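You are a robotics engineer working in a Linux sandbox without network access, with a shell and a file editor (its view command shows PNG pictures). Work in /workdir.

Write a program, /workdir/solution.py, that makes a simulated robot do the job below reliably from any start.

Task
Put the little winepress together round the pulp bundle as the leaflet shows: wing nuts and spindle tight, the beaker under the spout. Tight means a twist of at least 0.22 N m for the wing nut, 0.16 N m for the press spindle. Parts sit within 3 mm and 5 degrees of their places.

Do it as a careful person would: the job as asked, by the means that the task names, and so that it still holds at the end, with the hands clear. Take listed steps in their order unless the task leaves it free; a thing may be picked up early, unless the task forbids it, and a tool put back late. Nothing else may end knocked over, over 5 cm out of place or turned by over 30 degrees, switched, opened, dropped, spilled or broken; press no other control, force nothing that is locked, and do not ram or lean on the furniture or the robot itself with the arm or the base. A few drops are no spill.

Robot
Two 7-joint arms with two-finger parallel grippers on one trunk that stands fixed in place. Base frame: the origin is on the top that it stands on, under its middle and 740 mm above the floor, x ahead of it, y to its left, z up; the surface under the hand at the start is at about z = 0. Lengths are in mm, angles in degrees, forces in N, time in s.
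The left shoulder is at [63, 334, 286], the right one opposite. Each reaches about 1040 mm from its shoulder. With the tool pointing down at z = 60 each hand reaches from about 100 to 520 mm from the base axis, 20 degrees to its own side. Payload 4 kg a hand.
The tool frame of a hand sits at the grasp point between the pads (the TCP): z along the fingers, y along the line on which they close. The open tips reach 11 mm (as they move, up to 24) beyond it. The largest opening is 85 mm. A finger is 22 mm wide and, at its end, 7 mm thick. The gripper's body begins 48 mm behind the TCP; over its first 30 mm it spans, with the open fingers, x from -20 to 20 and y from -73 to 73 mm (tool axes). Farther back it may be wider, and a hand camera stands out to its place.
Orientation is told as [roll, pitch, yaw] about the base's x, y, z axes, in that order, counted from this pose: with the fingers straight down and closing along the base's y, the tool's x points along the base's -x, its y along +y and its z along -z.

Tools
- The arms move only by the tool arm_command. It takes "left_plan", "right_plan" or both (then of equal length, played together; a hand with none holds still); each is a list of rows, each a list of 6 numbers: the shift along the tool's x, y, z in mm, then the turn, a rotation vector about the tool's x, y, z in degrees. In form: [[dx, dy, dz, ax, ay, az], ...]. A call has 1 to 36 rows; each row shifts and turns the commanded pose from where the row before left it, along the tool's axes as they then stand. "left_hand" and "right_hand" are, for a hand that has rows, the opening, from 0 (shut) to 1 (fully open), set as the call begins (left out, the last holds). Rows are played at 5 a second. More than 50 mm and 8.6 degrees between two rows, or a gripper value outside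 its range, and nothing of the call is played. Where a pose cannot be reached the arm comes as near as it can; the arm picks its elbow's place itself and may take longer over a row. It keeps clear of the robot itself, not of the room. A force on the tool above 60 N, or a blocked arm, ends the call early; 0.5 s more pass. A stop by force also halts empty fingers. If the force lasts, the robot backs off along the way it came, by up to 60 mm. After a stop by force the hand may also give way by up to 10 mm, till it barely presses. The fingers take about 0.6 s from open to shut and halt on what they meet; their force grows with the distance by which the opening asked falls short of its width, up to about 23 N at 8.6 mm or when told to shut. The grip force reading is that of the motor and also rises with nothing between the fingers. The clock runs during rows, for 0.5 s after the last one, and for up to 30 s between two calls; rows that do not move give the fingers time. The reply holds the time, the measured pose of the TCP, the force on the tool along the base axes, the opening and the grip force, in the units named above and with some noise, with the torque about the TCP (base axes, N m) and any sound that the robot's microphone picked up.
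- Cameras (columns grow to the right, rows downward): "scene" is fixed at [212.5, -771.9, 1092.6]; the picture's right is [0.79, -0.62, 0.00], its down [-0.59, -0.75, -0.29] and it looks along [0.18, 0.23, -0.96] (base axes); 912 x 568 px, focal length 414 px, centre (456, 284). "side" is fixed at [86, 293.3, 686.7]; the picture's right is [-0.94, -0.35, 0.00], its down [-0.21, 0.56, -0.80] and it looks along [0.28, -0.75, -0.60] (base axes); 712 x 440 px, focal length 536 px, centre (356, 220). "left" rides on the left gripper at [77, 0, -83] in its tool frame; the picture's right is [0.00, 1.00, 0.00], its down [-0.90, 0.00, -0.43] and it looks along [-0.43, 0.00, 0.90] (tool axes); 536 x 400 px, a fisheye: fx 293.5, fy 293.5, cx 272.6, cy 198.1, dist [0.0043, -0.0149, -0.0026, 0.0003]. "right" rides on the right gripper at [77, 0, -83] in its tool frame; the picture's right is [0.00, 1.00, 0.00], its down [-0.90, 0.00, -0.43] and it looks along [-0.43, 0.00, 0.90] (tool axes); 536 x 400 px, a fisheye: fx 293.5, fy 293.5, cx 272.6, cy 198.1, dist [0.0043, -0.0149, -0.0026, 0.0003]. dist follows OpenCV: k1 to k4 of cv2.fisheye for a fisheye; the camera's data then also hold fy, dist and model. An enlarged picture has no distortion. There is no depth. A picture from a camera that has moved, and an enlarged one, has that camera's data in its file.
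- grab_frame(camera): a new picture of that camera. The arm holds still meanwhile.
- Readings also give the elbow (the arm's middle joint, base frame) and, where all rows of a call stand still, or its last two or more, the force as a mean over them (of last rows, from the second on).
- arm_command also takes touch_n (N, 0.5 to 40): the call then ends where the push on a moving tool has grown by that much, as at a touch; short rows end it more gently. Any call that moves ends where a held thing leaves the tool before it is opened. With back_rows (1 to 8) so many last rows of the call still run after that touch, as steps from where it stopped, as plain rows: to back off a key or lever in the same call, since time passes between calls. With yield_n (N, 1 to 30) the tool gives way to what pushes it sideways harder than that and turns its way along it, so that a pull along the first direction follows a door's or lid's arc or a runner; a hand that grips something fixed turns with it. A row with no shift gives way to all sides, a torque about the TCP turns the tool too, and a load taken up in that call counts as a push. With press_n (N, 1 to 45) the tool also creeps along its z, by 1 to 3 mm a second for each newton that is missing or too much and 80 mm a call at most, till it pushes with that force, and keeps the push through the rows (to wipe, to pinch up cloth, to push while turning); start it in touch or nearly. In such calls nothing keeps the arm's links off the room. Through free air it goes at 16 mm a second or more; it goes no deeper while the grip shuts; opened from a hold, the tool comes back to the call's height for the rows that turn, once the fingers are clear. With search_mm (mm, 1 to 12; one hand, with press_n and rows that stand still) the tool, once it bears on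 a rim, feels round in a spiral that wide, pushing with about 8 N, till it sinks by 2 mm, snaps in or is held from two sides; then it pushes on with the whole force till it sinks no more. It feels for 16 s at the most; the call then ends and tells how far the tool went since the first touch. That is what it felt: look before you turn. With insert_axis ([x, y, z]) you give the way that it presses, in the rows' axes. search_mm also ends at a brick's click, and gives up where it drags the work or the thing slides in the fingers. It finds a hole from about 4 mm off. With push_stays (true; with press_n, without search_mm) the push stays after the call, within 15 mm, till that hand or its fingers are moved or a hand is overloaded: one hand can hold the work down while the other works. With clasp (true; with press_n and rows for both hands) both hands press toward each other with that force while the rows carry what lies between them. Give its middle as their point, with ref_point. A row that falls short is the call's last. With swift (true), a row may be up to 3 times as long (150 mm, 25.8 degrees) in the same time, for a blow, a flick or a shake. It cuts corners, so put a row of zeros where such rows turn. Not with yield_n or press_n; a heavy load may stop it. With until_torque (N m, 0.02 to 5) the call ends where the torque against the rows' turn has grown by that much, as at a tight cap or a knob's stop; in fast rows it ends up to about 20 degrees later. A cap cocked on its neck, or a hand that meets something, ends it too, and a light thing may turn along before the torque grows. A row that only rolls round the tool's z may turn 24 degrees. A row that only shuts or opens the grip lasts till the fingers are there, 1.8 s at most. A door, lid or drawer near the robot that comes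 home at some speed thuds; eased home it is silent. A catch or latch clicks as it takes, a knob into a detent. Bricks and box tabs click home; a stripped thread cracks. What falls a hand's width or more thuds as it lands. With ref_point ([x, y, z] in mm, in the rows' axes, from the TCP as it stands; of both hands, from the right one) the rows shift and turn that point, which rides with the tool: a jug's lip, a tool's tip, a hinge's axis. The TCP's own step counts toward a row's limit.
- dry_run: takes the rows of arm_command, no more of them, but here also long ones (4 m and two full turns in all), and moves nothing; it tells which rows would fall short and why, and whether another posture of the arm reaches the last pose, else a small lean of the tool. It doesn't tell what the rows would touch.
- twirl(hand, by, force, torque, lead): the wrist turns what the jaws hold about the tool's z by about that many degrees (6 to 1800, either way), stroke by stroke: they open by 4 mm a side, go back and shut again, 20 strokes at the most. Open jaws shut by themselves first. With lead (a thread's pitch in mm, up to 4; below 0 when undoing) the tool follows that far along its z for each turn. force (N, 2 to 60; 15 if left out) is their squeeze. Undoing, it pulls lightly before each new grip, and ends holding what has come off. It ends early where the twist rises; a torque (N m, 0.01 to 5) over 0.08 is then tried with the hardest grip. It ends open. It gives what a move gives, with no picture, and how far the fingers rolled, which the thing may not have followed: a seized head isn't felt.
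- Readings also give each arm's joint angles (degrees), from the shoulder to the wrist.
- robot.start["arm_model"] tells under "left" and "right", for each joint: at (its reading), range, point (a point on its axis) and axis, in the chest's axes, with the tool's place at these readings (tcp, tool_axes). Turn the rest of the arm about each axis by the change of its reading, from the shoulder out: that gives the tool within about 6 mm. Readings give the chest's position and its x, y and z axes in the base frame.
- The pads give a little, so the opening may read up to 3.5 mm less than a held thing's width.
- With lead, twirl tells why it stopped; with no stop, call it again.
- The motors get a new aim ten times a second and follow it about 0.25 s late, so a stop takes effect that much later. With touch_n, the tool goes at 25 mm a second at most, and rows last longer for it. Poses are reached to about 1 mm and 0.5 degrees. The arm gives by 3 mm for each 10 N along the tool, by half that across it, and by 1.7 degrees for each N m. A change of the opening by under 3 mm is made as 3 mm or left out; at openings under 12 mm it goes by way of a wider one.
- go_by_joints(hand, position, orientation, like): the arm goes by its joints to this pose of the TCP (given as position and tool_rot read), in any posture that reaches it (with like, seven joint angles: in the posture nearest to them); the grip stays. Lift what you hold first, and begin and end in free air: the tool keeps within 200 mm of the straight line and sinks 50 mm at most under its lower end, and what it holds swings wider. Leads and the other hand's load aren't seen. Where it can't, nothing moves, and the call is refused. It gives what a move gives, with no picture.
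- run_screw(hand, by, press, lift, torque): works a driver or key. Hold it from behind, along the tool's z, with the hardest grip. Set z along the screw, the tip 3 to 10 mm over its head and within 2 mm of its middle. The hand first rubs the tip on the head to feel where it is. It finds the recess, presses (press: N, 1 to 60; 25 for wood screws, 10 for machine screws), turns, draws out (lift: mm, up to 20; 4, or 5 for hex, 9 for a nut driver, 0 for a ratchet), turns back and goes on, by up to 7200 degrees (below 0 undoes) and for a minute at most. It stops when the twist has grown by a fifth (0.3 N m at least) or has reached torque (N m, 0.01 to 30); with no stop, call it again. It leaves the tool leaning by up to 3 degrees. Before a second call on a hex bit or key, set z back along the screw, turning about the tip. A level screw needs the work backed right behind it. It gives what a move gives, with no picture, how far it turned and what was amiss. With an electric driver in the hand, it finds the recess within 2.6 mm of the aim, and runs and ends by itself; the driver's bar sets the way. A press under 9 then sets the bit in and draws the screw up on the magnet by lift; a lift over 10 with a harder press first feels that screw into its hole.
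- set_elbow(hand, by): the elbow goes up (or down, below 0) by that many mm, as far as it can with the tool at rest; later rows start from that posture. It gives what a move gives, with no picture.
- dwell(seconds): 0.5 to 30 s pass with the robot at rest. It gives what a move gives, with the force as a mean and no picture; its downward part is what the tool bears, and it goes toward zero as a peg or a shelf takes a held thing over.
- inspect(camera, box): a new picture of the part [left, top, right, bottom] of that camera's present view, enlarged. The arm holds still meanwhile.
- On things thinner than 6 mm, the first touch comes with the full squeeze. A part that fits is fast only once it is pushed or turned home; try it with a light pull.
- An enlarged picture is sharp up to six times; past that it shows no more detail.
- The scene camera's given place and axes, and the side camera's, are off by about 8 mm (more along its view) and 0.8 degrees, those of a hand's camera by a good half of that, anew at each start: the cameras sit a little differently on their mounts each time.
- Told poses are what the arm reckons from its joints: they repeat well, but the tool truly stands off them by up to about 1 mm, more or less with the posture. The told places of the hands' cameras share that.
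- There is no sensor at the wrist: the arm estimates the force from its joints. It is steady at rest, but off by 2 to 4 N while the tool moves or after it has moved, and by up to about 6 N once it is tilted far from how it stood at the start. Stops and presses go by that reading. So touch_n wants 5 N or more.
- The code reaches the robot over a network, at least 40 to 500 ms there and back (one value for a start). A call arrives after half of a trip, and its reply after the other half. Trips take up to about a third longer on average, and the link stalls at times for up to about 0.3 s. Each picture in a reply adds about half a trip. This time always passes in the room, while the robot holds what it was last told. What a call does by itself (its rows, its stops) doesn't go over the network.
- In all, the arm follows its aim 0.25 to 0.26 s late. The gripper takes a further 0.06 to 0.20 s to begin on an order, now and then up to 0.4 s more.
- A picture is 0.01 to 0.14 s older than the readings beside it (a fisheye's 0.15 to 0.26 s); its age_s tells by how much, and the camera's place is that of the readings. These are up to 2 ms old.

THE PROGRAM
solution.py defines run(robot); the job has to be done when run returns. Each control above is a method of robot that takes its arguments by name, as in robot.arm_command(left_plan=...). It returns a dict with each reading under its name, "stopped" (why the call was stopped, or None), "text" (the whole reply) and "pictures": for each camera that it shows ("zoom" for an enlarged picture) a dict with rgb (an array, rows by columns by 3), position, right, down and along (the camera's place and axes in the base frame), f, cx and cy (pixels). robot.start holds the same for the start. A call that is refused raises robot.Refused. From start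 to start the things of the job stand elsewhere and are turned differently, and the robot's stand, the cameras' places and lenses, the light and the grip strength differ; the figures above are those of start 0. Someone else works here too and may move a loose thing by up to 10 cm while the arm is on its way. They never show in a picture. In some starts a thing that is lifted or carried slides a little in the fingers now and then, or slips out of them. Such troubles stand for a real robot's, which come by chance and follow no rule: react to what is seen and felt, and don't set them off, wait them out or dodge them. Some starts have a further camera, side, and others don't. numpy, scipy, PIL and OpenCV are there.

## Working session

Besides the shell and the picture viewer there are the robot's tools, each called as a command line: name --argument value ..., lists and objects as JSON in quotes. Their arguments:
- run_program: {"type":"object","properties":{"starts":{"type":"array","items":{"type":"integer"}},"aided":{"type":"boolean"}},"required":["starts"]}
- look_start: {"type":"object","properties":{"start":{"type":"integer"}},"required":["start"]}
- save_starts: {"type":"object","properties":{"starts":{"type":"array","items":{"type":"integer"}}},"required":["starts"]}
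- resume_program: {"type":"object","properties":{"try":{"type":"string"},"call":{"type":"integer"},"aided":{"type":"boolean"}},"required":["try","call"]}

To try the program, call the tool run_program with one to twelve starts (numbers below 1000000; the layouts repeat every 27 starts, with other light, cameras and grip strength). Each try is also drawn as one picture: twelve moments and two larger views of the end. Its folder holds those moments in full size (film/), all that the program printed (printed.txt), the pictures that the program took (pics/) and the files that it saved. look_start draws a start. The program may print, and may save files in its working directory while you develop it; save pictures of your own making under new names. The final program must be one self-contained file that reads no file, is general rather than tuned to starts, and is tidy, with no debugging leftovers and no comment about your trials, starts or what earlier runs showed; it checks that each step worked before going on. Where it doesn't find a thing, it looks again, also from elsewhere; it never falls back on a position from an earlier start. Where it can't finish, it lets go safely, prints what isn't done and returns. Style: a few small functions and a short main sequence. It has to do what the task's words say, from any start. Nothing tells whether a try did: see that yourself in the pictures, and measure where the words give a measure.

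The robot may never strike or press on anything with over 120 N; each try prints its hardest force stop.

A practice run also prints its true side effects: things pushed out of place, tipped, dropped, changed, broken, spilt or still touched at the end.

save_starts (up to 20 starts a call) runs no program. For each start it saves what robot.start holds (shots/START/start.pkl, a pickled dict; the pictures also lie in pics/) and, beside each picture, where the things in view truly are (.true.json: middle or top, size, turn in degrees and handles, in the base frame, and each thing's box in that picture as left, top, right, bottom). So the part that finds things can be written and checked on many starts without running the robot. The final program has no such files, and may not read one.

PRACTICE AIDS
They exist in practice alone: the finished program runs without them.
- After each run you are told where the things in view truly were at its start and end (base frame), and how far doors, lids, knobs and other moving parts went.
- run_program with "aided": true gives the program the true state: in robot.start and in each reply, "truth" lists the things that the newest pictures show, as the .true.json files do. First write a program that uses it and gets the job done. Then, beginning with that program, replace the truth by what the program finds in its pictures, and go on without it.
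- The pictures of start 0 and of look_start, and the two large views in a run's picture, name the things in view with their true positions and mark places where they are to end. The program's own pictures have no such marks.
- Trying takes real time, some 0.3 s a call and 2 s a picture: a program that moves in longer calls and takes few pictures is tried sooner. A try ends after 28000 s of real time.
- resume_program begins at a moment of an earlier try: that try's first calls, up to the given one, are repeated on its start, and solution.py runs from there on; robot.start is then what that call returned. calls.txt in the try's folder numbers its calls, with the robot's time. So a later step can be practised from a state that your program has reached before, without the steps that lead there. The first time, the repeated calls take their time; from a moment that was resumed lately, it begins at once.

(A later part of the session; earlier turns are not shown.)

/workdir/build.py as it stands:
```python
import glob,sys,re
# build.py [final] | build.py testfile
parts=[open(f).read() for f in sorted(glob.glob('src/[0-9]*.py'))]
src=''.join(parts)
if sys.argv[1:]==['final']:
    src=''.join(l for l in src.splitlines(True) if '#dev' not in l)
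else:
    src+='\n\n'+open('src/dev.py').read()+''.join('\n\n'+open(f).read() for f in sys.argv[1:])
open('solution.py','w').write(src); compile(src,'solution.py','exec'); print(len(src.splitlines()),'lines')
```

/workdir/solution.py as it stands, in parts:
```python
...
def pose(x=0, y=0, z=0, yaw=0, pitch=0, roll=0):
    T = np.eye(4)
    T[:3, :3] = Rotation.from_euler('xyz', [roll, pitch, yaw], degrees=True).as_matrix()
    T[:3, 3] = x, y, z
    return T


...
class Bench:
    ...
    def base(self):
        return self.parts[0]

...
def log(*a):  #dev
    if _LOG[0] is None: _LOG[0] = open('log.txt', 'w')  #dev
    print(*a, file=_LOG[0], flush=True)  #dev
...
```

```bash
cd /workdir && for d in runs/030_* runs/031_*; do echo $d $(ls -la --time-style=full-iso $d | awk '{print $7}' | sort | sed -n '2p;$p' | cut -c1-8 | tr '\n' ' ') $(wc -l < $d/calls.txt) $(ls $d/pics | wc -l); done; cat x_nudge.py; cat src/dev.py; cat src/50_bench.py
```

```text
runs/030_start51 00:00:00 21:25:32 631 264
runs/030_start52 00:00:00 21:39:50 1127 748
runs/030_start53 00:00:00 21:27:24 632 250
runs/030_start54 00:00:00 21:29:16 663 278
runs/030_start55 00:00:00 21:23:57 590 326
runs/030_start56 00:00:00 21:27:08 620 256
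runs/030_start57 00:00:00 21:27:44 699 282
runs/030_start58 00:00:00 21:24:17 589 240
runs/031_start59 00:00:00 22:33:50 785 336
runs/031_start60 00:00:00 22:34:30 700 276
runs/031_start61 00:00:00 22:26:16 799 462
runs/031_start62 00:00:00 23:41:38 764 346
runs/031_start63 00:00:00 22:36:52 722 268
runs/031_start64 00:00:00 22:30:08 615 240
runs/031_start65 00:00:00 21:56:42 60 46
runs/031_start66 00:00:00 22:38:05 871 318
_put = put
_rng = np.random.default_rng(5)
def put(bench, job, seat):
    if job.loose:
        a = _rng.uniform(0, 6.28) + bench.base.X[0, 3]
        r = 2.0 if bench.held.kind.name == 'follower' else 2.8
        seat = pose(r * np.cos(a), r * np.sin(a)) @ seat
    _put(bench, job, seat)
import pickle, time, os  #dev
np.set_printoptions(precision=1, suppress=True, linewidth=220)  #dev
_LOG = [None]; _KEEP = []  #dev
def log(*a):  #dev
    if _LOG[0] is None: _LOG[0] = open('log.txt', 'w')  #dev
    print(*a, file=_LOG[0], flush=True)  #dev
def show(X): return np.round([*X[:3, 3], *Rotation.from_matrix(X[:3, :3]).as_euler('xyz', degrees=True)], 1)  #dev
def trace(h, n, o):  #dev
    l = h.reply; extra = [x for x in l['text'].split('\n') if not x.startswith(('time', 'left_', 'right_', 'chest', 'right joints', 'left joints'))]  #dev
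    log('   t', l['time'], n, o or '', show(h.at @ DOWN), 'err', gap(h.aim, h.at), 'F', l['right_force'], 'Tz', l['right_torque'][2], 'w', l['right_grip_width'], 'J', [round(j) for j in l['right_joint angles']], ' | '.join(extra)[:160])  #dev
def keep(view, shape, X, others):  #dev
    im = view.lens['rgb'][:, :, ::-1].copy()  #dev
    for u in view.pixels(X, view.edges(shape, X, others)[0]): cv2.circle(im, tuple(int(round(c * 16)) for c in u), 10, (0, 255, 0), -1, cv2.LINE_AA, 4)  #dev
    _KEEP.append(1); cv2.imwrite(f'fit{len(_KEEP):03d}.jpg', im); log('     -> fit%03d' % len(_KEEP))  #dev
def state(b, tag):  #dev
    pickle.dump(([(p.kind.name, p.X, p.done, p.homes, p.seat) for p in b.parts], View.error, View.mount, []), open(f'state_{tag}.pkl', 'wb')); log('STATE', tag, 't', b.hand.reply['time'])  #dev


# ---------------------------------------------------------------- looking and travelling

def lookouts(again):
    """High poses from which the hand camera sees the whole table; other ones for a second look."""
    stand = pose(400, 0, 350, 270, 15) if again else pose(380, 0, 400, 90, 15)
    return [pose(*SHOULDER[:2], yaw=swing) @ stand @ DOWN for swing in range(-88 if again else -75, 76, 27)]


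class Bench:
    """The hand, and what is known of the things on the table."""

    def __init__(self, robot):
        self.robot, self.hand = robot, Hand(robot)
        self.lens = robot.start['pictures']['right']
        View.mount, View.error = inv(self.hand.at) @ camera_pose(self.lens), np.eye(4)
        self.parts, self.first_views = [], []
        self.held = self.hold = self.pinched = None  # the part in the fingers, its pose there and their opening

    @property
    def base(self):
        return self.parts[0]

    def all(self, name):
        return [part for part in self.parts if part.kind.name == name]

    def things(self, *but):
        return [(TRUNK, np.eye(4))] + [(part.kind.shape, part.X) for part in self.parts if part not in but]

    def near(self, X, reach, *but):
        """The things that may hide something at X."""
        return [(shape, Y) for shape, Y in self.things(*but)[1:]
                if norm(placed(Y, shape.skin)[:, :2] - X[:2, 3], axis=1).min() < reach]

    def racked(self, part):
        return part.kind.name == 'stave' and part is not self.held and part.X[2, 3] < 10 and tilt(part.X) < 10

    def riders(self, stand):
        """A thing and the parts that move with it."""
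        return [part for part in self.parts if part is stand or stand is self.base and part.done
                or stand.kind.name == 'rack' and self.racked(part)]

    def look(self, points=None):
        """A new picture: enlarged round the points, if they take up a small part of it."""
        size = np.array(self.lens['rgb'].shape[1::-1])
        uv = to_pixels(self.lens, placed(inv(self.hand.at @ View.mount), points)) if points is not None else [0 * size, size]
        low, high = np.clip([np.min(uv, 0) - 20, np.max(uv, 0) + 20], 0, size)
        half = max(50, *(high - low) / 2)
        if half > 180:
            reply = self.robot.grab_frame(camera='right')
        else:
            middle = np.clip((low + high) / 2, half, size - half)
            reply = self.robot.inspect(camera='right', box=[int(n) for n in (*middle - half, *middle + half)])
        load = [(self.held.kind.shape, self.hold)] if self.held and points is None else []
        return View(next(iter(reply['pictures'].values())), self.hand.width, load)

    def travel(self, goal, width=None):
        """Take the hand and what it holds to goal, clear of all things."""
        hand, room = self.hand, Room(self.things(self.held))
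        points = np.vstack([gripper(round(w)).skin for w in (hand.width, width or hand.width)]
                           + ([placed(self.hold, self.held.kind.shape.skin)] if self.held else []))
        for attempt in range(2):
            cost, path = min(((room.cost(path, points), path) for path in routes(hand.aim, goal)), key=lambda way: way[0])
            log('  travel', show(goal @ DOWN), 'cost', cost, len(path), 'top', path[:, 2, 3].max().round())  #dev
            if cost < np.inf and hand.can_follow(path):
                stopped = hand.play([*path[1:], goal], width)
                if stopped:
                    raise Failed(stopped)
                if norm(gap(hand.at, goal)) < 4:
                    return
            if not attempt:
                self.unfold(goal)
        raise Failed('the arm has no way there')

    def aside(self, X):
        """The shift that takes a part at X out from under the spout; none if it is not there."""
        under = norm((self.base.X @ UNDER_SPOUT - X)[:3, 3]) < 30
        return pose(*-28 * under * self.base.X[:3, 1])

    def check_grip(self):
        """Make sure that the held part is still between the fingers."""
        if self.hand.width < self.pinched * 0.4:
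            part, self.held = self.held, None
            part.X = self.hand.at @ self.hold
            self.search(part)
            raise Failed(f'the {part.kind.name} has slipped out')

    def let_go(self, part, width):
        """Open the fingers to that width and draw them back from a part."""
        if self.held:
            part.X, self.held = self.hand.at @ self.hold, None
        self.hand.grip(width)
        self.hand.play(through(way_out(self.hand.aim, self.aside(part.X), 15, HOVER), 20))
        self.hand.grip(85)

    def unfold(self, goal):
        """Rise, and take an easy posture high above goal."""
        self.hand.move(raised(self.hand.aim, max(0, 380 - self.hand.aim[2, 3])))
        self.hand.go_by_joints(from_polar(overhead(to_polar(goal), 400, 0)))

    def park_left(self):
        """Take the left arm out of the way."""
        x, y, z = self.robot.start['left_position']
        corners = [T @ DOWN for T in (pose(x, y, z), pose(460, y, 420), pose(380, 330, 450, 30), pose(150, 680, 450, 100))]
        path = np.concatenate([corners[:1], through(corners, 45)])
        self.robot.arm_command(left_plan=gap(path[:-1], path[1:]).tolist())

    def overview(self, again=False):
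        """Wide pictures of the whole table."""
        views = []
        for T in lookouts(again)[::1 if bearing(self.hand.aim[:3, 3] - SHOULDER) < 0 else -1]:
            self.travel(T, None if self.held else 85)
            views.append(self.look())
        return views

    def find(self, name, chart, last=None):
        """The pose at which a chart best shows a further part of that kind, or None; it was last seen at last."""
        kind, found = KINDS[name], [(0.06, None)]
        guesses = chart.matches(kind, Room(self.things()), last is not None)
        holder, places = HOLDERS.get(name, ('', ()))
        for X in guesses + [stand.X @ place for stand in self.all(holder) for place in places]:
            others, points = self.near(X, 150), placed(X, kind.shape.skin[::5])
            views = clearest(chart.views, points, others)
            if name == 'base':
                X, quality = fit(PRESS, X, views[:1], (6, 6, 5, 0.7, 0.7, 3))
            else:
                X, quality = kind.fit(X, views, others, 3)
            score, away = quality * chart.likeness(kind, X), 0 if last is None else norm((X - last)[:2, 3])
            if away > 30 and match(kind.shape, X, clearest(self.first_views, points, others), ()) > 0.6 * quality:
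                score /= 3  # that has lain there all along
            if all(norm(part.centre - kind.centre(X)) > 18 for part in self.all(name)):
                found.append((score / (1 + (away / 400) ** 2), X))
                log('  candidate', name, show(X), round(quality, 2), round(found[-1][0], 2))  #dev
        return max(found, key=lambda candidate: candidate[0])[1]

    def discover(self, names, views, last=None):
        """Find a further part of each of those kinds; what the views do not show is looked for from elsewhere."""
        chart = Chart(views, self.things())
        for name in names:
            X = self.find(name, chart, last)
            if X is None:
                X = self.find(name, Chart(self.overview(again=True), self.things()), last)
            if X is None:
                raise Failed(f'the {name} is not to be seen')
            log('found', name, show(X))  #dev
            yield X

    def survey(self):
        """Find the press, the parts and what is in the way, and calibrate the camera."""
        self.park_left()
        self.hand.go_by_joints(lookouts(False)[1])
        views = self.first_views = self.overview()
        for names in (('base', 'leaflet'),
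                      ('rack', 'block', 'beam', 'hoop', 'follower', 'bundle', 'beaker', 'spindle', 'nut', 'nut')):
            for name, X in zip(names, self.discover(names, views)):
                self.parts.append(Part(KINDS[name], X))
            if 'base' in names:
                self.calibrate(self.base)
        self.parts += [Part(KINDS['stave'], self.all('rack')[0].X @ pocket) for pocket in POCKETS]

    def search(self, part):
        """Find a part that is not where it was thought to be; returns how far from there it is."""
        log('SEARCH', part.kind.name)  #dev
        views, known, riders = self.overview(), self.parts, self.riders(part)
        self.parts = [other for other in known if other not in riders and other is not self.held]
        try:
            X = next(self.discover([part.kind.name], views, part.X))
        finally:
            self.parts = known
        last, X = part.X, min(spun(X, part.kind.period or 360), key=lambda X: norm(gap(part.X, X)))
        for rider in riders:
            rider.X = X @ inv(last) @ rider.X
        return norm(gap(last, X))

    def sight(self, part, reach):
        """Put the pose of a part right by a close look, or else search for it; returns whether it was there."""
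        view, rack = self.look(part.skin), self.all('rack')[0]
        if self.racked(part):
            self.check_stand(rack, view)
        if self.locate(part, view, reach):
            return True
        if not self.racked(part) or self.search(rack) < 8:
            self.search(part)
        return False

    def locate(self, part, view, reach=2, slack=None):
        """Put the pose of a part right by a close view; returns whether it is there."""
        kind, others = part.kind, self.near(part.X, 150, part)
        doubts = [(reach, slack), (9, 2), (4, 10)]
        if self.racked(part) or part.done:
            doubts = [(2, 2, 20) if part.done else (1.5, slack)]
        X, quality = narrowest((kind.fit(part.X, [view], others, *doubt) for doubt in doubts), 1.3 * kind.match)
        log('locate', part.kind.name, round(quality, 2), show(X), 'moved', gap(part.X, X)); keep(view, part.kind.shape, X, self.near(part.X, 150, part))  #dev
        if quality > kind.match:
            part.X = X
        return quality > kind.match

    def check_hold(self, view):
        """Put right how the held part sits in the fingers; returns whether it shows there."""
        kind, pivot = self.held.kind, view.tool @ pose(z=15)
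        fits = (fit(kind.shape, view.tool @ self.hold, [view], (slide, 0.7, slide, skew, swing, skew), (), pivot)
                for slide, swing, skew in ((1.3, 1, 0.8), (3, 4, 1), (6, 8, 1), (5, 18, 9)))
        X, quality = narrowest(fits, 1.5 * kind.match)
        log('hold', kind.name, round(quality, 2), 'moved', gap(pivot, X @ inv(view.tool @ self.hold) @ pivot)); keep(view, kind.shape, X, ())  #dev
        if quality > kind.match:
            self.hold = inv(view.tool) @ X
        return quality > kind.match

    def check_stand(self, stand, view, *loose):
        """Put right where the press or the rack stands, with all that it holds; returns whether it is there."""
        riders = [part for part in self.riders(stand) if part not in loose]
        group = Group([(part.kind.shape, inv(stand.X) @ part.X) for part in riders])
        others = [(part.kind.shape, part.X) for part in loose]
        others += [(self.held.kind.shape, view.tool @ self.hold)] if self.held else []
        fits = (fit(group, stand.X, [view], (far, far, 1, 0, 0, turn), others) for far, turn in ((1.5, 0.3), (6, 2)))
        X, quality = narrowest(fits, 1.6 * stand.kind.match)
        log('press' if stand is self.base else 'rack', round(quality, 2), 'moved', gap(stand.X, X)); keep(view, group, X, others)  #dev
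        shift = X @ inv(stand.X)
        for part in riders if quality > stand.kind.match else ():
            part.X = shift @ part.X
        return quality > stand.kind.match

    def calibrate(self, base):
        """Look at the press from several sides, to learn its place and how the camera sits."""
        views, swing = [], bearing(base.X[:3, 3] - SHOULDER)
        for yaw, height in ((35, 330), (95, 190), (155, 330), (215, 190), (275, 330)):
            T = pose(*base.X[:2, 3], height, swing + yaw) @ pose(-30, 0, 0, 0, 10) @ DOWN
            if strain(T) < 1.5:
                self.travel(T)
                views.append(self.look(placed(base.X, np.vstack([circle(95, 70), circle(30, 4, 0, -116)]))))
        fingers = finger_faces(self.hand.grip(20))
        close_up = self.look(placed(self.hand.at, fingers.marks[:, :3]))
        base.X, base.done = calibrate(views, base.X, close_up, fingers), True
```

```bash
cd /workdir && cat > x_nudge.py <<'EOF'
_put = put
_rng = np.random.default_rng(5)
_ON = []
def put(bench, job, seat):
    if not _ON:
        _ON.append(int(bench.base.X[0, 3] * 10) % 2); log('XNUDGE', _ON)
    if job.loose and _ON[0]:
        a = _rng.uniform(0, 6.28) + bench.base.X[0, 3]
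        r = 2.0 if bench.held.kind.name == 'follower' else 2.8
        seat = pose(r * np.cos(a), r * np.sin(a)) @ seat
    _put(bench, job, seat)
EOF
python3 build.py x_nudge.py && python3 -m py_compile solution.py && rm -rf src_033 && cp -r src src_033
```

```text
1476 lines
```

run_program --starts '[67,68,69,70,71,72,86,88,89,92,93,73]'

```text
start 67: the program ran to its end; ended at 1207 s after 636 calls; force stops 0; side effects: none; picture: runs/033_start67/film.png
truly, at the start (base frame, mm): winepress base middle [412.0, -395.0, 101.0], turned -90.0 degrees; oak stave middle [153.0, -142.0, 52.0], turned -93.0 degrees; oak stave middle [150.0, -194.0, 52.0], turned -93.0 degrees; oak stave middle [147.0, -246.0, 52.0], turned -93.0 degrees; oak stave middle [201.0, -145.0, 52.0], turned -93.0 degrees; oak stave middle [198.0, -197.0, 52.0], turned -93.0 degrees; oak stave middle [195.0, -249.0, 52.0], turned -93.0 degrees; oak stave middle [249.0, -148.0, 52.0], turned -93.0 degrees; oak stave middle [246.0, -200.0, 52.0], turned -93.0 degrees; oak stave middle [243.0, -252.0, 52.0], turned -93.0 degrees; tied pulp bundle middle [134.0, -632.0, 32.0], turned 38.0 degrees; steel hoop middle [387.0, -106.0, 10.0], turned -104.0 degrees; wooden follower middle [225.0, -828.0, 22.0], turned -78.0 degrees; crossbeam middle [433.0, -744.0, 9.0], turned -90.0 degrees; juice beaker middle [180.0, -401.0, 19.0], turned -148.0 degrees; wing nut middle [137.0, -535.0, 10.0], turned 179.0 degrees
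truly, at the end (base frame, mm): winepress base middle [412.0, -395.0, 101.0], turned -90.0 degrees; oak stave middle [383.0, -415.0, 105.0], turned 110.0 degrees; oak stave middle [485.0, -357.0, 105.0], turned 130.0 degrees; oak stave middle [449.0, -336.0, 105.0], turned 170.0 degrees; oak stave middle [383.0, -374.0, 105.0], turned -110.0 degrees; oak stave middle [409.0, -447.0, 105.0], turned 150.0 degrees; oak stave middle [450.0, -453.0, 105.0], turned -170.0 degrees; oak stave middle [499.0, -395.0, 105.0], turned 90.0 degrees; oak stave middle [485.0, -433.0, 105.0], turned -130.0 degrees; oak stave middle [409.0, -343.0, 105.0], turned -150.0 degrees; tied pulp bundle middle [440.0, -396.0, 106.0], turned -8.0 degrees; steel hoop middle [439.0, -395.0, 146.0], turned -15.0 degrees; wooden follower middle [440.0, -396.0, 136.0], turned -93.0 degrees; crossbeam middle [439.0, -395.0, 181.0], turned -90.0 degrees; juice beaker middle [180.0, -401.0, 19.0], turned -148.0 degrees; wing nut middle [439.0, -520.0, 201.0], turned -54.0 degrees
Stopped: the spindle does not come tight. Not done: tightening the spindle, beaker

start 68: the program ran to its end; ended at 96 s after 60 calls; force stops 0; side effects: none; picture: runs/033_start68/film.png
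truly, at the start (base frame, mm): winepress base middle [225.0, -90.0, 101.0], turned -170.0 degrees; oak stave middle [188.0, 248.0, 52.0], turned -97.0 degrees; oak stave middle [182.0, 196.0, 52.0], turned -97.0 degrees; oak stave middle [175.0, 145.0, 52.0], turned -97.0 degrees; oak stave middle [236.0, 242.0, 52.0], turned -97.0 degrees; oak stave middle [229.0, 190.0, 52.0], turned -97.0 degrees; oak stave middle [223.0, 139.0, 52.0], turned -97.0 degrees; oak stave middle [283.0, 236.0, 52.0], turned -97.0 degrees; oak stave middle [277.0, 185.0, 52.0], turned -97.0 degrees; oak stave middle [271.0, 133.0, 52.0], turned -97.0 degrees; tied pulp bundle middle [306.0, -355.0, 34.0], turned -94.0 degrees; steel hoop middle [423.0, 239.0, 10.0], turned 70.0 degrees; wooden follower middle [265.0, -515.0, 22.0], turned -85.0 degrees; crossbeam middle [607.0, -299.0, 9.0], turned 0.0 degrees; juice beaker middle [127.0, -503.0, 19.0], turned 58.0 degrees; wing nut middle [484.0, -64.0, 10.0], turned -4.0 degrees
truly, at the end (base frame, mm): winepress base middle [225.0, -90.0, 101.0], turned -170.0 degrees; oak stave middle [188.0, 248.0, 52.0], turned -97.0 degrees; oak stave middle [182.0, 196.0, 52.0], turned -97.0 degrees; oak stave middle [175.0, 145.0, 52.0], turned -97.0 degrees; oak stave middle [236.0, 242.0, 52.0], turned -97.0 degrees; oak stave middle [229.0, 190.0, 52.0], turned -97.0 degrees; oak stave middle [223.0, 139.0, 52.0], turned -97.0 degrees; oak stave middle [283.0, 236.0, 52.0], turned -97.0 degrees; oak stave middle [277.0, 185.0, 52.0], turned -97.0 degrees; oak stave middle [271.0, 133.0, 52.0], turned -97.0 degrees; tied pulp bundle middle [306.0, -355.0, 34.0], turned -94.0 degrees; steel hoop middle [423.0, 239.0, 10.0], turned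 70.0 degrees; wooden follower middle [265.0, -515.0, 22.0], turned -85.0 degrees; crossbeam middle [607.0, -299.0, 9.0], turned 0.0 degrees; juice beaker middle [127.0, -503.0, 19.0], turned 58.0 degrees; wing nut middle [484.0, -64.0, 10.0], turned -4.0 degrees
Stopped: the rack is not to be seen. Not done: finding the parts, bundle, staves, hoop, follower, crossbeam, wing nuts, tightening the wing nuts, spindle, tightening the spindle, beaker

start 69: the program ran to its end; ended at 1442 s after 634 calls; force stops 0; side effects: none; picture: runs/033_start69/film.png
truly, at the start (base frame, mm): winepress base middle [385.0, -522.0, 101.0], turned -89.0 degrees; oak stave middle [223.0, -169.0, 52.0], turned -102.0 degrees; oak stave middle [212.0, -220.0, 52.0], turned -102.0 degrees; oak stave middle [202.0, -271.0, 52.0], turned -102.0 degrees; oak stave middle [270.0, -179.0, 52.0], turned -102.0 degrees; oak stave middle [259.0, -230.0, 52.0], turned -102.0 degrees; oak stave middle [249.0, -281.0, 52.0], turned -102.0 degrees; oak stave middle [317.0, -189.0, 52.0], turned -102.0 degrees; oak stave middle [306.0, -240.0, 52.0], turned -102.0 degrees; oak stave middle [296.0, -291.0, 52.0], turned -102.0 degrees; tied pulp bundle middle [329.0, -746.0, 32.0], turned -63.0 degrees; steel hoop middle [454.0, -256.0, 10.0], turned 14.0 degrees; wooden follower middle [226.0, -910.0, 22.0], turned 61.0 degrees; crossbeam middle [436.0, -840.0, 9.0], turned -87.0 degrees; juice beaker middle [169.0, -425.0, 19.0], turned -151.0 degrees; wing nut middle [524.0, -752.0, 10.0], turned -41.0 degrees
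truly, at the end (base frame, mm): winepress base middle [385.0, -522.0, 101.0], turned -89.0 degrees; oak stave middle [382.0, -471.0, 105.0], turned -149.0 degrees; oak stave middle [383.0, -574.0, 105.0], turned 151.0 degrees; oak stave middle [422.0, -464.0, 105.0], turned 171.0 degrees; oak stave middle [356.0, -503.0, 105.0], turned -109.0 degrees; oak stave middle [356.0, -543.0, 105.0], turned 111.0 degrees; oak stave middle [457.0, -483.0, 105.0], turned 131.0 degrees; oak stave middle [423.0, -581.0, 105.0], turned -169.0 degrees; oak stave middle [489.0, -635.0, 23.0], turned 101.0 degrees; oak stave middle [471.0, -521.0, 105.0], turned 91.0 degrees; tied pulp bundle middle [412.0, -522.0, 106.0], turned -137.0 degrees; steel hoop middle [412.0, -522.0, 146.0], turned -15.0 degrees; wooden follower middle [412.0, -522.0, 136.0], turned 46.0 degrees; crossbeam middle [413.0, -523.0, 181.0], turned -89.0 degrees; juice beaker middle [294.0, -524.0, 23.0], turned 89.0 degrees; wing nut middle [411.0, -397.0, 201.0], turned -39.0 degrees
The winepress is together.

start 70: the program ran to its end; ended at 1414 s after 691 calls; force stops 0; side effects: none; picture: runs/033_start70/film.png
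truly, at the start (base frame, mm): winepress base middle [354.0, -290.0, 101.0], turned -89.0 degrees; oak stave middle [130.0, 1.0, 52.0], turned -77.0 degrees; oak stave middle [141.0, -49.0, 52.0], turned -77.0 degrees; oak stave middle [153.0, -100.0, 52.0], turned -77.0 degrees; oak stave middle [176.0, 12.0, 52.0], turned -77.0 degrees; oak stave middle [188.0, -39.0, 52.0], turned -77.0 degrees; oak stave middle [200.0, -89.0, 52.0], turned -77.0 degrees; oak stave middle [223.0, 23.0, 52.0], turned -77.0 degrees; oak stave middle [235.0, -28.0, 52.0], turned -77.0 degrees; oak stave middle [247.0, -78.0, 52.0], turned -77.0 degrees; tied pulp bundle middle [203.0, -590.0, 31.0], turned 10.0 degrees; steel hoop middle [450.0, 75.0, 10.0], turned 6.0 degrees; wooden follower middle [200.0, -750.0, 22.0], turned -38.0 degrees; crossbeam middle [445.0, -625.0, 9.0], turned -90.0 degrees; juice beaker middle [163.0, -344.0, 19.0], turned -151.0 degrees; wing nut middle [510.0, -546.0, 10.0], turned -124.0 degrees
truly, at the end (base frame, mm): winepress base middle [353.0, -290.0, 101.0], turned -89.0 degrees; oak stave middle [325.0, -311.0, 105.0], turned -68.0 degrees; oak stave middle [427.0, -327.0, 105.0], turned -129.0 degrees; oak stave middle [350.0, -238.0, 105.0], turned -148.0 degrees; oak stave middle [392.0, -348.0, 105.0], turned -169.0 degrees; oak stave middle [425.0, -251.0, 105.0], turned 131.0 degrees; oak stave middle [352.0, -342.0, 105.0], turned 152.0 degrees; oak stave middle [389.0, -230.0, 105.0], turned 171.0 degrees; oak stave middle [440.0, -288.0, 105.0], turned 91.0 degrees; oak stave middle [324.0, -270.0, 105.0], turned -108.0 degrees; tied pulp bundle middle [379.0, -290.0, 106.0], turned -35.0 degrees; steel hoop middle [381.0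, -290.0, 146.0], turned 34.0 degrees; wooden follower middle [380.0, -291.0, 136.0], turned -52.0 degrees; crossbeam middle [381.0, -289.0, 181.0], turned -89.0 degrees; juice beaker middle [264.0, -292.0, 23.0], turned -17.0 degrees; wing nut middle [378.0, -165.0, 201.0], turned 179.0 degrees
The winepress is together.

start 71: the program ran to its end; ended at 1540 s after 708 calls; force stops 0; side effects: none; picture: runs/033_start71/film.png
truly, at the start (base frame, mm): winepress base middle [345.0, -449.0, 101.0], turned -94.0 degrees; oak stave middle [132.0, -148.0, 52.0], turned -77.0 degrees; oak stave middle [144.0, -199.0, 52.0], turned -77.0 degrees; oak stave middle [155.0, -250.0, 52.0], turned -77.0 degrees; oak stave middle [179.0, -138.0, 52.0], turned -77.0 degrees; oak stave middle [190.0, -188.0, 52.0], turned -77.0 degrees; oak stave middle [202.0, -239.0, 52.0], turned -77.0 degrees; oak stave middle [225.0, -127.0, 52.0], turned -77.0 degrees; oak stave middle [237.0, -177.0, 52.0], turned -77.0 degrees; oak stave middle [249.0, -228.0, 52.0], turned -77.0 degrees; tied pulp bundle middle [96.0, -503.0, 28.0], turned 131.0 degrees; steel hoop middle [404.0, -149.0, 10.0], turned -97.0 degrees; wooden follower middle [42.0, -675.0, 22.0], turned -123.0 degrees; crossbeam middle [598.0, -714.0, 9.0], turned 99.0 degrees; juice beaker middle [122.0, -871.0, 19.0], turned 160.0 degrees; wing nut middle [494.0, -677.0, 10.0], turned 116.0 degrees
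truly, at the end (base frame, mm): winepress base middle [345.0, -449.0, 101.0], turned -94.0 degrees; oak stave middle [347.0, -397.0, 105.0], turned -154.0 degrees; oak stave middle [386.0, -534.0, 82.0], turned -172.0 degrees; oak stave middle [387.0, -394.0, 105.0], turned 166.0 degrees; oak stave middle [415.0, -492.0, 105.0], turned -133.0 degrees; oak stave middle [339.0, -500.0, 105.0], turned 147.0 degrees; oak stave middle [421.0, -416.0, 105.0], turned 126.0 degrees; oak stave middle [318.0, -426.0, 105.0], turned 66.0 degrees; oak stave middle [431.0, -455.0, 105.0], turned 86.0 degrees; oak stave middle [315.0, -467.0, 105.0], turned 106.0 degrees; tied pulp bundle middle [372.0, -450.0, 106.0], turned 172.0 degrees; steel hoop middle [372.0, -451.0, 146.0], turned 163.0 degrees; wooden follower middle [372.0, -450.0, 136.0], turned -112.0 degrees; crossbeam middle [371.0, -452.0, 181.0], turned 86.0 degrees; juice beaker middle [255.0, -443.0, 23.0], turned 51.0 degrees; wing nut middle [382.0, -326.0, 201.0], turned -27.0 degrees
The winepress is together.

start 72: the program ran to its end; ended at 2297 s after 1120 calls; force stops 0; side effects: none; picture: runs/033_start72/film.png
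truly, at the start (base frame, mm): winepress base middle [375.0, -521.0, 101.0], turned -100.0 degrees; oak stave middle [168.0, -197.0, 52.0], turned -89.0 degrees; oak stave middle [169.0, -249.0, 52.0], turned -89.0 degrees; oak stave middle [170.0, -301.0, 52.0], turned -89.0 degrees; oak stave middle [216.0, -196.0, 52.0], turned -89.0 degrees; oak stave middle [217.0, -248.0, 52.0], turned -89.0 degrees; oak stave middle [218.0, -300.0, 52.0], turned -89.0 degrees; oak stave middle [264.0, -195.0, 52.0], turned -89.0 degrees; oak stave middle [265.0, -247.0, 52.0], turned -89.0 degrees; oak stave middle [266.0, -299.0, 52.0], turned -89.0 degrees; tied pulp bundle middle [249.0, -762.0, 34.0], turned -91.0 degrees; steel hoop middle [439.0, -237.0, 10.0], turned -169.0 degrees; wooden follower middle [85.0, -860.0, 22.0], turned -107.0 degrees; crossbeam middle [515.0, -728.0, 9.0], turned -5.0 degrees; juice beaker middle [140.0, -465.0, 19.0], turned 129.0 degrees; wing nut middle [165.0, -563.0, 10.0], turned -47.0 degrees
truly, at the end (base frame, mm): winepress base middle [374.0, -521.0, 101.0], turned -100.0 degrees; oak stave middle [400.0, -586.0, 105.0], turned 180.0 degrees; oak stave middle [422.0, -470.0, 105.0], turned 160.0 degrees; oak stave middle [350.0, -496.0, 105.0], turned 59.0 degrees; oak stave middle [362.0, -571.0, 105.0], turned 140.0 degrees; oak stave middle [453.0, -497.0, 105.0], turned 119.0 degrees; oak stave middle [459.0, -536.0, 105.0], turned 80.0 degrees; oak stave middle [342.0, -536.0, 105.0], turned 99.0 degrees; oak stave middle [381.0, -470.0, 105.0], turned -161.0 degrees; oak stave middle [439.0, -572.0, 105.0], turned -140.0 degrees; tied pulp bundle middle [402.0, -527.0, 106.0], turned -161.0 degrees; steel hoop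 middle [401.0, -526.0, 146.0], turned -121.0 degrees; wooden follower middle [401.0, -527.0, 136.0], turned -103.0 degrees; crossbeam middle [400.0, -527.0, 181.0], turned -100.0 degrees; juice beaker middle [110.0, -510.0, 24.0], turned 74.0 degrees; wing nut middle [424.0, -403.0, 201.0], turned 142.0 degrees
Stopped: the beaker lies where it cannot be gripped. Not done: beaker

start 86: the program ran to its end; ended at 1514 s after 741 calls; force stops 0; side effects: none; picture: runs/033_start86/film.png
truly, at the start (base frame, mm): winepress base middle [366.0, -497.0, 101.0], turned -92.0 degrees; oak stave middle [225.0, -158.0, 52.0], turned -96.0 degrees; oak stave middle [220.0, -210.0, 52.0], turned -96.0 degrees; oak stave middle [215.0, -261.0, 52.0], turned -96.0 degrees; oak stave middle [272.0, -163.0, 52.0], turned -96.0 degrees; oak stave middle [267.0, -214.0, 52.0], turned -96.0 degrees; oak stave middle [262.0, -266.0, 52.0], turned -96.0 degrees; oak stave middle [320.0, -167.0, 52.0], turned -96.0 degrees; oak stave middle [315.0, -219.0, 52.0], turned -96.0 degrees; oak stave middle [310.0, -271.0, 52.0], turned -96.0 degrees; tied pulp bundle middle [105.0, -679.0, 28.0], turned 152.0 degrees; steel hoop middle [452.0, -198.0, 10.0], turned -168.0 degrees; wooden follower middle [165.0, -929.0, 22.0], turned 180.0 degrees; crossbeam middle [574.0, -727.0, 9.0], turned -12.0 degrees; juice beaker middle [142.0, -460.0, 19.0], turned 123.0 degrees; wing nut middle [571.0, -619.0, 10.0], turned -138.0 degrees
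truly, at the end (base frame, mm): winepress base middle [362.0, -493.0, 101.0], turned -93.0 degrees; oak stave middle [333.0, -512.0, 105.0], turned 107.0 degrees; oak stave middle [357.0, -545.0, 105.0], turned 147.0 degrees; oak stave middle [403.0, -437.0, 105.0], turned 167.0 degrees; oak stave middle [433.0, -535.0, 105.0], turned 47.0 degrees; oak stave middle [363.0, -441.0, 105.0], turned 27.0 degrees; oak stave middle [437.0, -458.0, 105.0], turned 127.0 degrees; oak stave middle [397.0, -553.0, 105.0], turned 7.0 degrees; oak stave middle [335.0, -471.0, 105.0], turned 67.0 degrees; oak stave middle [449.0, -498.0, 105.0], turned 87.0 degrees; tied pulp bundle middle [390.0, -494.0, 106.0], turned 88.0 degrees; steel hoop middle [390.0, -495.0, 146.0], turned 159.0 degrees; wooden follower middle [391.0, -495.0, 136.0], turned 162.0 degrees; crossbeam middle [390.0, -494.0, 181.0], turned -93.0 degrees; juice beaker middle [276.0, -488.0, 23.0], turned 72.0 degrees; wing nut middle [396.0, -370.0, 201.0], turned 142.0 degrees
The winepress is together.

start 88: the program ran to its end; ended at 1290 s after 667 calls; force stops 0; side effects: none; picture: runs/033_start88/film.png
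truly, at the start (base frame, mm): winepress base middle [349.0, -487.0, 101.0], turned -87.0 degrees; oak stave middle [192.0, -154.0, 52.0], turned -100.0 degrees; oak stave middle [183.0, -206.0, 52.0], turned -100.0 degrees; oak stave middle [174.0, -257.0, 52.0], turned -100.0 degrees; oak stave middle [239.0, -163.0, 52.0], turned -100.0 degrees; oak stave middle [230.0, -214.0, 52.0], turned -100.0 degrees; oak stave middle [221.0, -265.0, 52.0], turned -100.0 degrees; oak stave middle [286.0, -171.0, 52.0], turned -100.0 degrees; oak stave middle [277.0, -222.0, 52.0], turned -100.0 degrees; oak stave middle [268.0, -274.0, 52.0], turned -100.0 degrees; tied pulp bundle middle [97.0, -772.0, 28.0], turned 72.0 degrees; steel hoop middle [457.0, -152.0, 10.0], turned 0.0 degrees; wooden follower middle [150.0, -921.0, 22.0], turned 24.0 degrees; crossbeam middle [506.0, -822.0, 9.0], turned -92.0 degrees; juice beaker middle [145.0, -632.0, 19.0], turned 35.0 degrees; wing nut middle [355.0, -693.0, 10.0], turned 30.0 degrees
truly, at the end (base frame, mm): winepress base middle [349.0, -487.0, 101.0], turned -87.0 degrees; oak stave middle [344.0, -435.0, 105.0], turned -147.0 degrees; oak stave middle [390.0, -543.0, 105.0], turned -167.0 degrees; oak stave middle [383.0, -426.0, 105.0], turned 173.0 degrees; oak stave middle [319.0, -468.0, 105.0], turned 72.0 degrees; oak stave middle [350.0, -538.0, 105.0], turned 153.0 degrees; oak stave middle [420.0, -445.0, 105.0], turned 133.0 degrees; oak stave middle [424.0, -520.0, 105.0], turned 54.0 degrees; oak stave middle [436.0, -482.0, 105.0], turned 94.0 degrees; oak stave middle [322.0, -509.0, 105.0], turned 113.0 degrees; tied pulp bundle middle [377.0, -486.0, 106.0], turned 15.0 degrees; steel hoop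 middle [376.0, -486.0, 146.0], turned -75.0 degrees; wooden follower middle [376.0, -486.0, 136.0], turned 12.0 degrees; crossbeam middle [376.0, -486.0, 181.0], turned -87.0 degrees; juice beaker middle [260.0, -493.0, 23.0], turned 82.0 degrees; wing nut middle [383.0, -610.0, 201.0], turned -68.0 degrees
The winepress is together.

start 89: the program ran to its end; ended at 1424 s after 713 calls; force stops 0; side effects: none; picture: runs/033_start89/film.png
truly, at the start (base frame, mm): winepress base middle [317.0, -362.0, 101.0], turned 101.0 degrees; oak stave middle [159.0, -42.0, 52.0], turned -95.0 degrees; oak stave middle [155.0, -94.0, 52.0], turned -95.0 degrees; oak stave middle [150.0, -146.0, 52.0], turned -95.0 degrees; oak stave middle [207.0, -46.0, 52.0], turned -95.0 degrees; oak stave middle [203.0, -98.0, 52.0], turned -95.0 degrees; oak stave middle [198.0, -150.0, 52.0], turned -95.0 degrees; oak stave middle [255.0, -51.0, 52.0], turned -95.0 degrees; oak stave middle [250.0, -102.0, 52.0], turned -95.0 degrees; oak stave middle [246.0, -154.0, 52.0], turned -95.0 degrees; tied pulp bundle middle [77.0, -455.0, 28.0], turned 86.0 degrees; steel hoop middle [370.0, -85.0, 10.0], turned -89.0 degrees; wooden follower middle [155.0, -775.0, 22.0], turned -86.0 degrees; crossbeam middle [399.0, -686.0, 9.0], turned -89.0 degrees; juice beaker middle [92.0, -234.0, 19.0], turned 29.0 degrees; wing nut middle [572.0, -557.0, 10.0], turned 119.0 degrees
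truly, at the end (base frame, mm): winepress base middle [316.0, -362.0, 101.0], turned 101.0 degrees; oak stave middle [231.0, -378.0, 105.0], turned 100.0 degrees; oak stave middle [328.0, -412.0, 105.0], turned -139.0 degrees; oak stave middle [252.0, -413.0, 105.0], turned 140.0 degrees; oak stave middle [291.0, -426.0, 105.0], turned -180.0 degrees; oak stave middle [349.0, -376.0, 105.0], turned -100.0 degrees; oak stave middle [309.0, -311.0, 105.0], turned 161.0 degrees; oak stave middle [269.0, -311.0, 105.0], turned -160.0 degrees; oak stave middle [238.0, -338.0, 105.0], turned -120.0 degrees; oak stave middle [341.0, -337.0, 105.0], turned 121.0 degrees; tied pulp bundle middle [289.0, -367.0, 106.0], turned 157.0 degrees; steel hoop middle [289.0, -367.0, 146.0], turned -136.0 degrees; wooden follower middle [290.0, -367.0, 136.0], turned -76.0 degrees; crossbeam middle [290.0, -368.0, 181.0], turned -79.0 degrees; juice beaker middle [92.0, -234.0, 19.0], turned 29.0 degrees; wing nut middle [266.0, -244.0, 201.0], turned 166.0 degrees
Stopped: the spindle does not come tight. Not done: tightening the spindle, beaker

start 92: the program ran to its end; ended at 1190 s after 569 calls; force stops 0; side effects: none; picture: runs/033_start92/film.png
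truly, at the start (base frame, mm): winepress base middle [296.0, -442.0, 101.0], turned -93.0 degrees; oak stave middle [169.0, -112.0, 52.0], turned -96.0 degrees; oak stave middle [164.0, -164.0, 52.0], turned -96.0 degrees; oak stave middle [159.0, -216.0, 52.0], turned -96.0 degrees; oak stave middle [217.0, -117.0, 52.0], turned -96.0 degrees; oak stave middle [212.0, -169.0, 52.0], turned -96.0 degrees; oak stave middle [207.0, -220.0, 52.0], turned -96.0 degrees; oak stave middle [265.0, -122.0, 52.0], turned -96.0 degrees; oak stave middle [260.0, -173.0, 52.0], turned -96.0 degrees; oak stave middle [254.0, -225.0, 52.0], turned -96.0 degrees; tied pulp bundle middle [271.0, -736.0, 34.0], turned -80.0 degrees; steel hoop middle [389.0, -197.0, 10.0], turned -94.0 degrees; wooden follower middle [587.0, -654.0, 22.0], turned 18.0 degrees; crossbeam middle [388.0, -769.0, 9.0], turned -88.0 degrees; juice beaker middle [135.0, -743.0, 19.0], turned -130.0 degrees; wing nut middle [236.0, -891.0, 10.0], turned -97.0 degrees
truly, at the end (base frame, mm): winepress base middle [296.0, -441.0, 101.0], turned -93.0 degrees; oak stave middle [383.0, -445.0, 105.0], turned 87.0 degrees; oak stave middle [291.0, -492.0, 105.0], turned 147.0 degrees; oak stave middle [337.0, -384.0, 105.0], turned 167.0 degrees; oak stave middle [331.0, -502.0, 105.0], turned -173.0 degrees; oak stave middle [266.0, -460.0, 105.0], turned 107.0 degrees; oak stave middle [371.0, -406.0, 105.0], turned 127.0 degrees; oak stave middle [269.0, -420.0, 105.0], turned 68.0 degrees; oak stave middle [367.0, -483.0, 105.0], turned 47.0 degrees; oak stave middle [296.0, -390.0, 105.0], turned -153.0 degrees; tied pulp bundle middle [323.0, -442.0, 106.0], turned -157.0 degrees; steel hoop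 middle [324.0, -442.0, 146.0], turned 7.0 degrees; wooden follower middle [324.0, -442.0, 136.0], turned 16.0 degrees; crossbeam middle [323.0, -442.0, 181.0], turned -92.0 degrees; juice beaker middle [206.0, -438.0, 23.0], turned -146.0 degrees; wing nut middle [329.0, -318.0, 201.0], turned -38.0 degrees
The winepress is together.

start 93: the program ran to its end; ended at 1273 s after 641 calls; force stops 0; side effects: none; picture: runs/033_start93/film.png
truly, at the start (base frame, mm): winepress base middle [333.0, -469.0, 101.0], turned -88.0 degrees; oak stave middle [186.0, -156.0, 52.0], turned -91.0 degrees; oak stave middle [185.0, -208.0, 52.0], turned -91.0 degrees; oak stave middle [184.0, -260.0, 52.0], turned -91.0 degrees; oak stave middle [234.0, -157.0, 52.0], turned -91.0 degrees; oak stave middle [233.0, -209.0, 52.0], turned -91.0 degrees; oak stave middle [232.0, -261.0, 52.0], turned -91.0 degrees; oak stave middle [282.0, -157.0, 52.0], turned -91.0 degrees; oak stave middle [281.0, -209.0, 52.0], turned -91.0 degrees; oak stave middle [280.0, -261.0, 52.0], turned -91.0 degrees; tied pulp bundle middle [115.0, -568.0, 28.0], turned -178.0 degrees; steel hoop middle [411.0, -192.0, 10.0], turned -111.0 degrees; wooden follower middle [198.0, -890.0, 22.0], turned 139.0 degrees; crossbeam middle [501.0, -791.0, 9.0], turned -115.0 degrees; juice beaker middle [382.0, -736.0, 19.0], turned 77.0 degrees; wing nut middle [579.0, -447.0, 10.0], turned -136.0 degrees
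truly, at the end (base frame, mm): winepress base middle [332.0, -469.0, 101.0], turned -88.0 degrees; oak stave middle [304.0, -490.0, 105.0], turned 112.0 degrees; oak stave middle [404.0, -429.0, 105.0], turned 132.0 degrees; oak stave middle [368.0, -410.0, 105.0], turned 172.0 degrees; oak stave middle [419.0, -466.0, 105.0], turned 92.0 degrees; oak stave middle [332.0, -521.0, 105.0], turned 151.0 degrees; oak stave middle [372.0, -527.0, 105.0], turned -168.0 degrees; oak stave middle [303.0, -450.0, 105.0], turned 71.0 degrees; oak stave middle [407.0, -505.0, 105.0], turned 52.0 degrees; oak stave middle [329.0, -418.0, 105.0], turned 32.0 degrees; tied pulp bundle middle [359.0, -468.0, 106.0], turned -175.0 degrees; steel hoop middle [361.0, -469.0, 146.0], turned -20.0 degrees; wooden follower middle [359.0, -468.0, 136.0], turned 126.0 degrees; crossbeam middle [360.0, -469.0, 181.0], turned -88.0 degrees; juice beaker middle [243.0, -472.0, 23.0], turned 39.0 degrees; wing nut middle [356.0, -343.0, 201.0], turned -25.0 degrees
The winepress is together.

start 73: the program ran to its end; ended at 911 s after 463 calls; force stops 0; side effects: none; picture: runs/033_start73/film.png
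truly, at the start (base frame, mm): winepress base middle [366.0, -514.0, 101.0], turned -89.0 degrees; oak stave middle [192.0, -171.0, 52.0], turned -107.0 degrees; oak stave middle [177.0, -220.0, 52.0], turned -107.0 degrees; oak stave middle [161.0, -270.0, 52.0], turned -107.0 degrees; oak stave middle [238.0, -185.0, 52.0], turned -107.0 degrees; oak stave middle [223.0, -235.0, 52.0], turned -107.0 degrees; oak stave middle [207.0, -284.0, 52.0], turned -107.0 degrees; oak stave middle [284.0, -200.0, 52.0], turned -107.0 degrees; oak stave middle [268.0, -249.0, 52.0], turned -107.0 degrees; oak stave middle [253.0, -299.0, 52.0], turned -107.0 degrees; tied pulp bundle middle [111.0, -526.0, 28.0], turned -140.0 degrees; steel hoop middle [438.0, -201.0, 10.0], turned -11.0 degrees; wooden follower middle [257.0, -902.0, 22.0], turned -91.0 degrees; crossbeam middle [440.0, -836.0, 9.0], turned -92.0 degrees; juice beaker middle [173.0, -663.0, 19.0], turned 96.0 degrees; wing nut middle [96.0, -843.0, 10.0], turned 19.0 degrees
truly, at the end (base frame, mm): winepress base middle [366.0, -514.0, 101.0], turned -89.0 degrees; oak stave middle [192.0, -171.0, 52.0], turned -107.0 degrees; oak stave middle [177.0, -220.0, 52.0], turned -107.0 degrees; oak stave middle [403.0, -455.0, 105.0], turned 171.0 degrees; oak stave middle [238.0, -185.0, 52.0], turned -107.0 degrees; oak stave middle [223.0, -235.0, 52.0], turned -107.0 degrees; oak stave middle [438.0, -363.0, 17.0], turned 114.0 degrees; oak stave middle [284.0, -200.0, 52.0], turned -108.0 degrees; oak stave middle [268.0, -249.0, 52.0], turned -108.0 degrees; oak stave middle [253.0, -299.0, 52.0], turned -108.0 degrees; tied pulp bundle middle [392.0, -514.0, 106.0], turned -109.0 degrees; steel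 hoop middle [438.0, -201.0, 10.0], turned -11.0 degrees; wooden follower middle [257.0, -902.0, 22.0], turned -91.0 degrees; crossbeam middle [440.0, -836.0, 9.0], turned -92.0 degrees; juice beaker middle [173.0, -663.0, 19.0], turned 96.0 degrees; wing nut middle [96.0, -843.0, 10.0], turned 19.0 degrees
Stopped: the stave lies where it cannot be gripped. Not done: staves, hoop, follower, crossbeam, wing nuts, tightening the wing nuts, spindle, tightening the spindle, beaker
```

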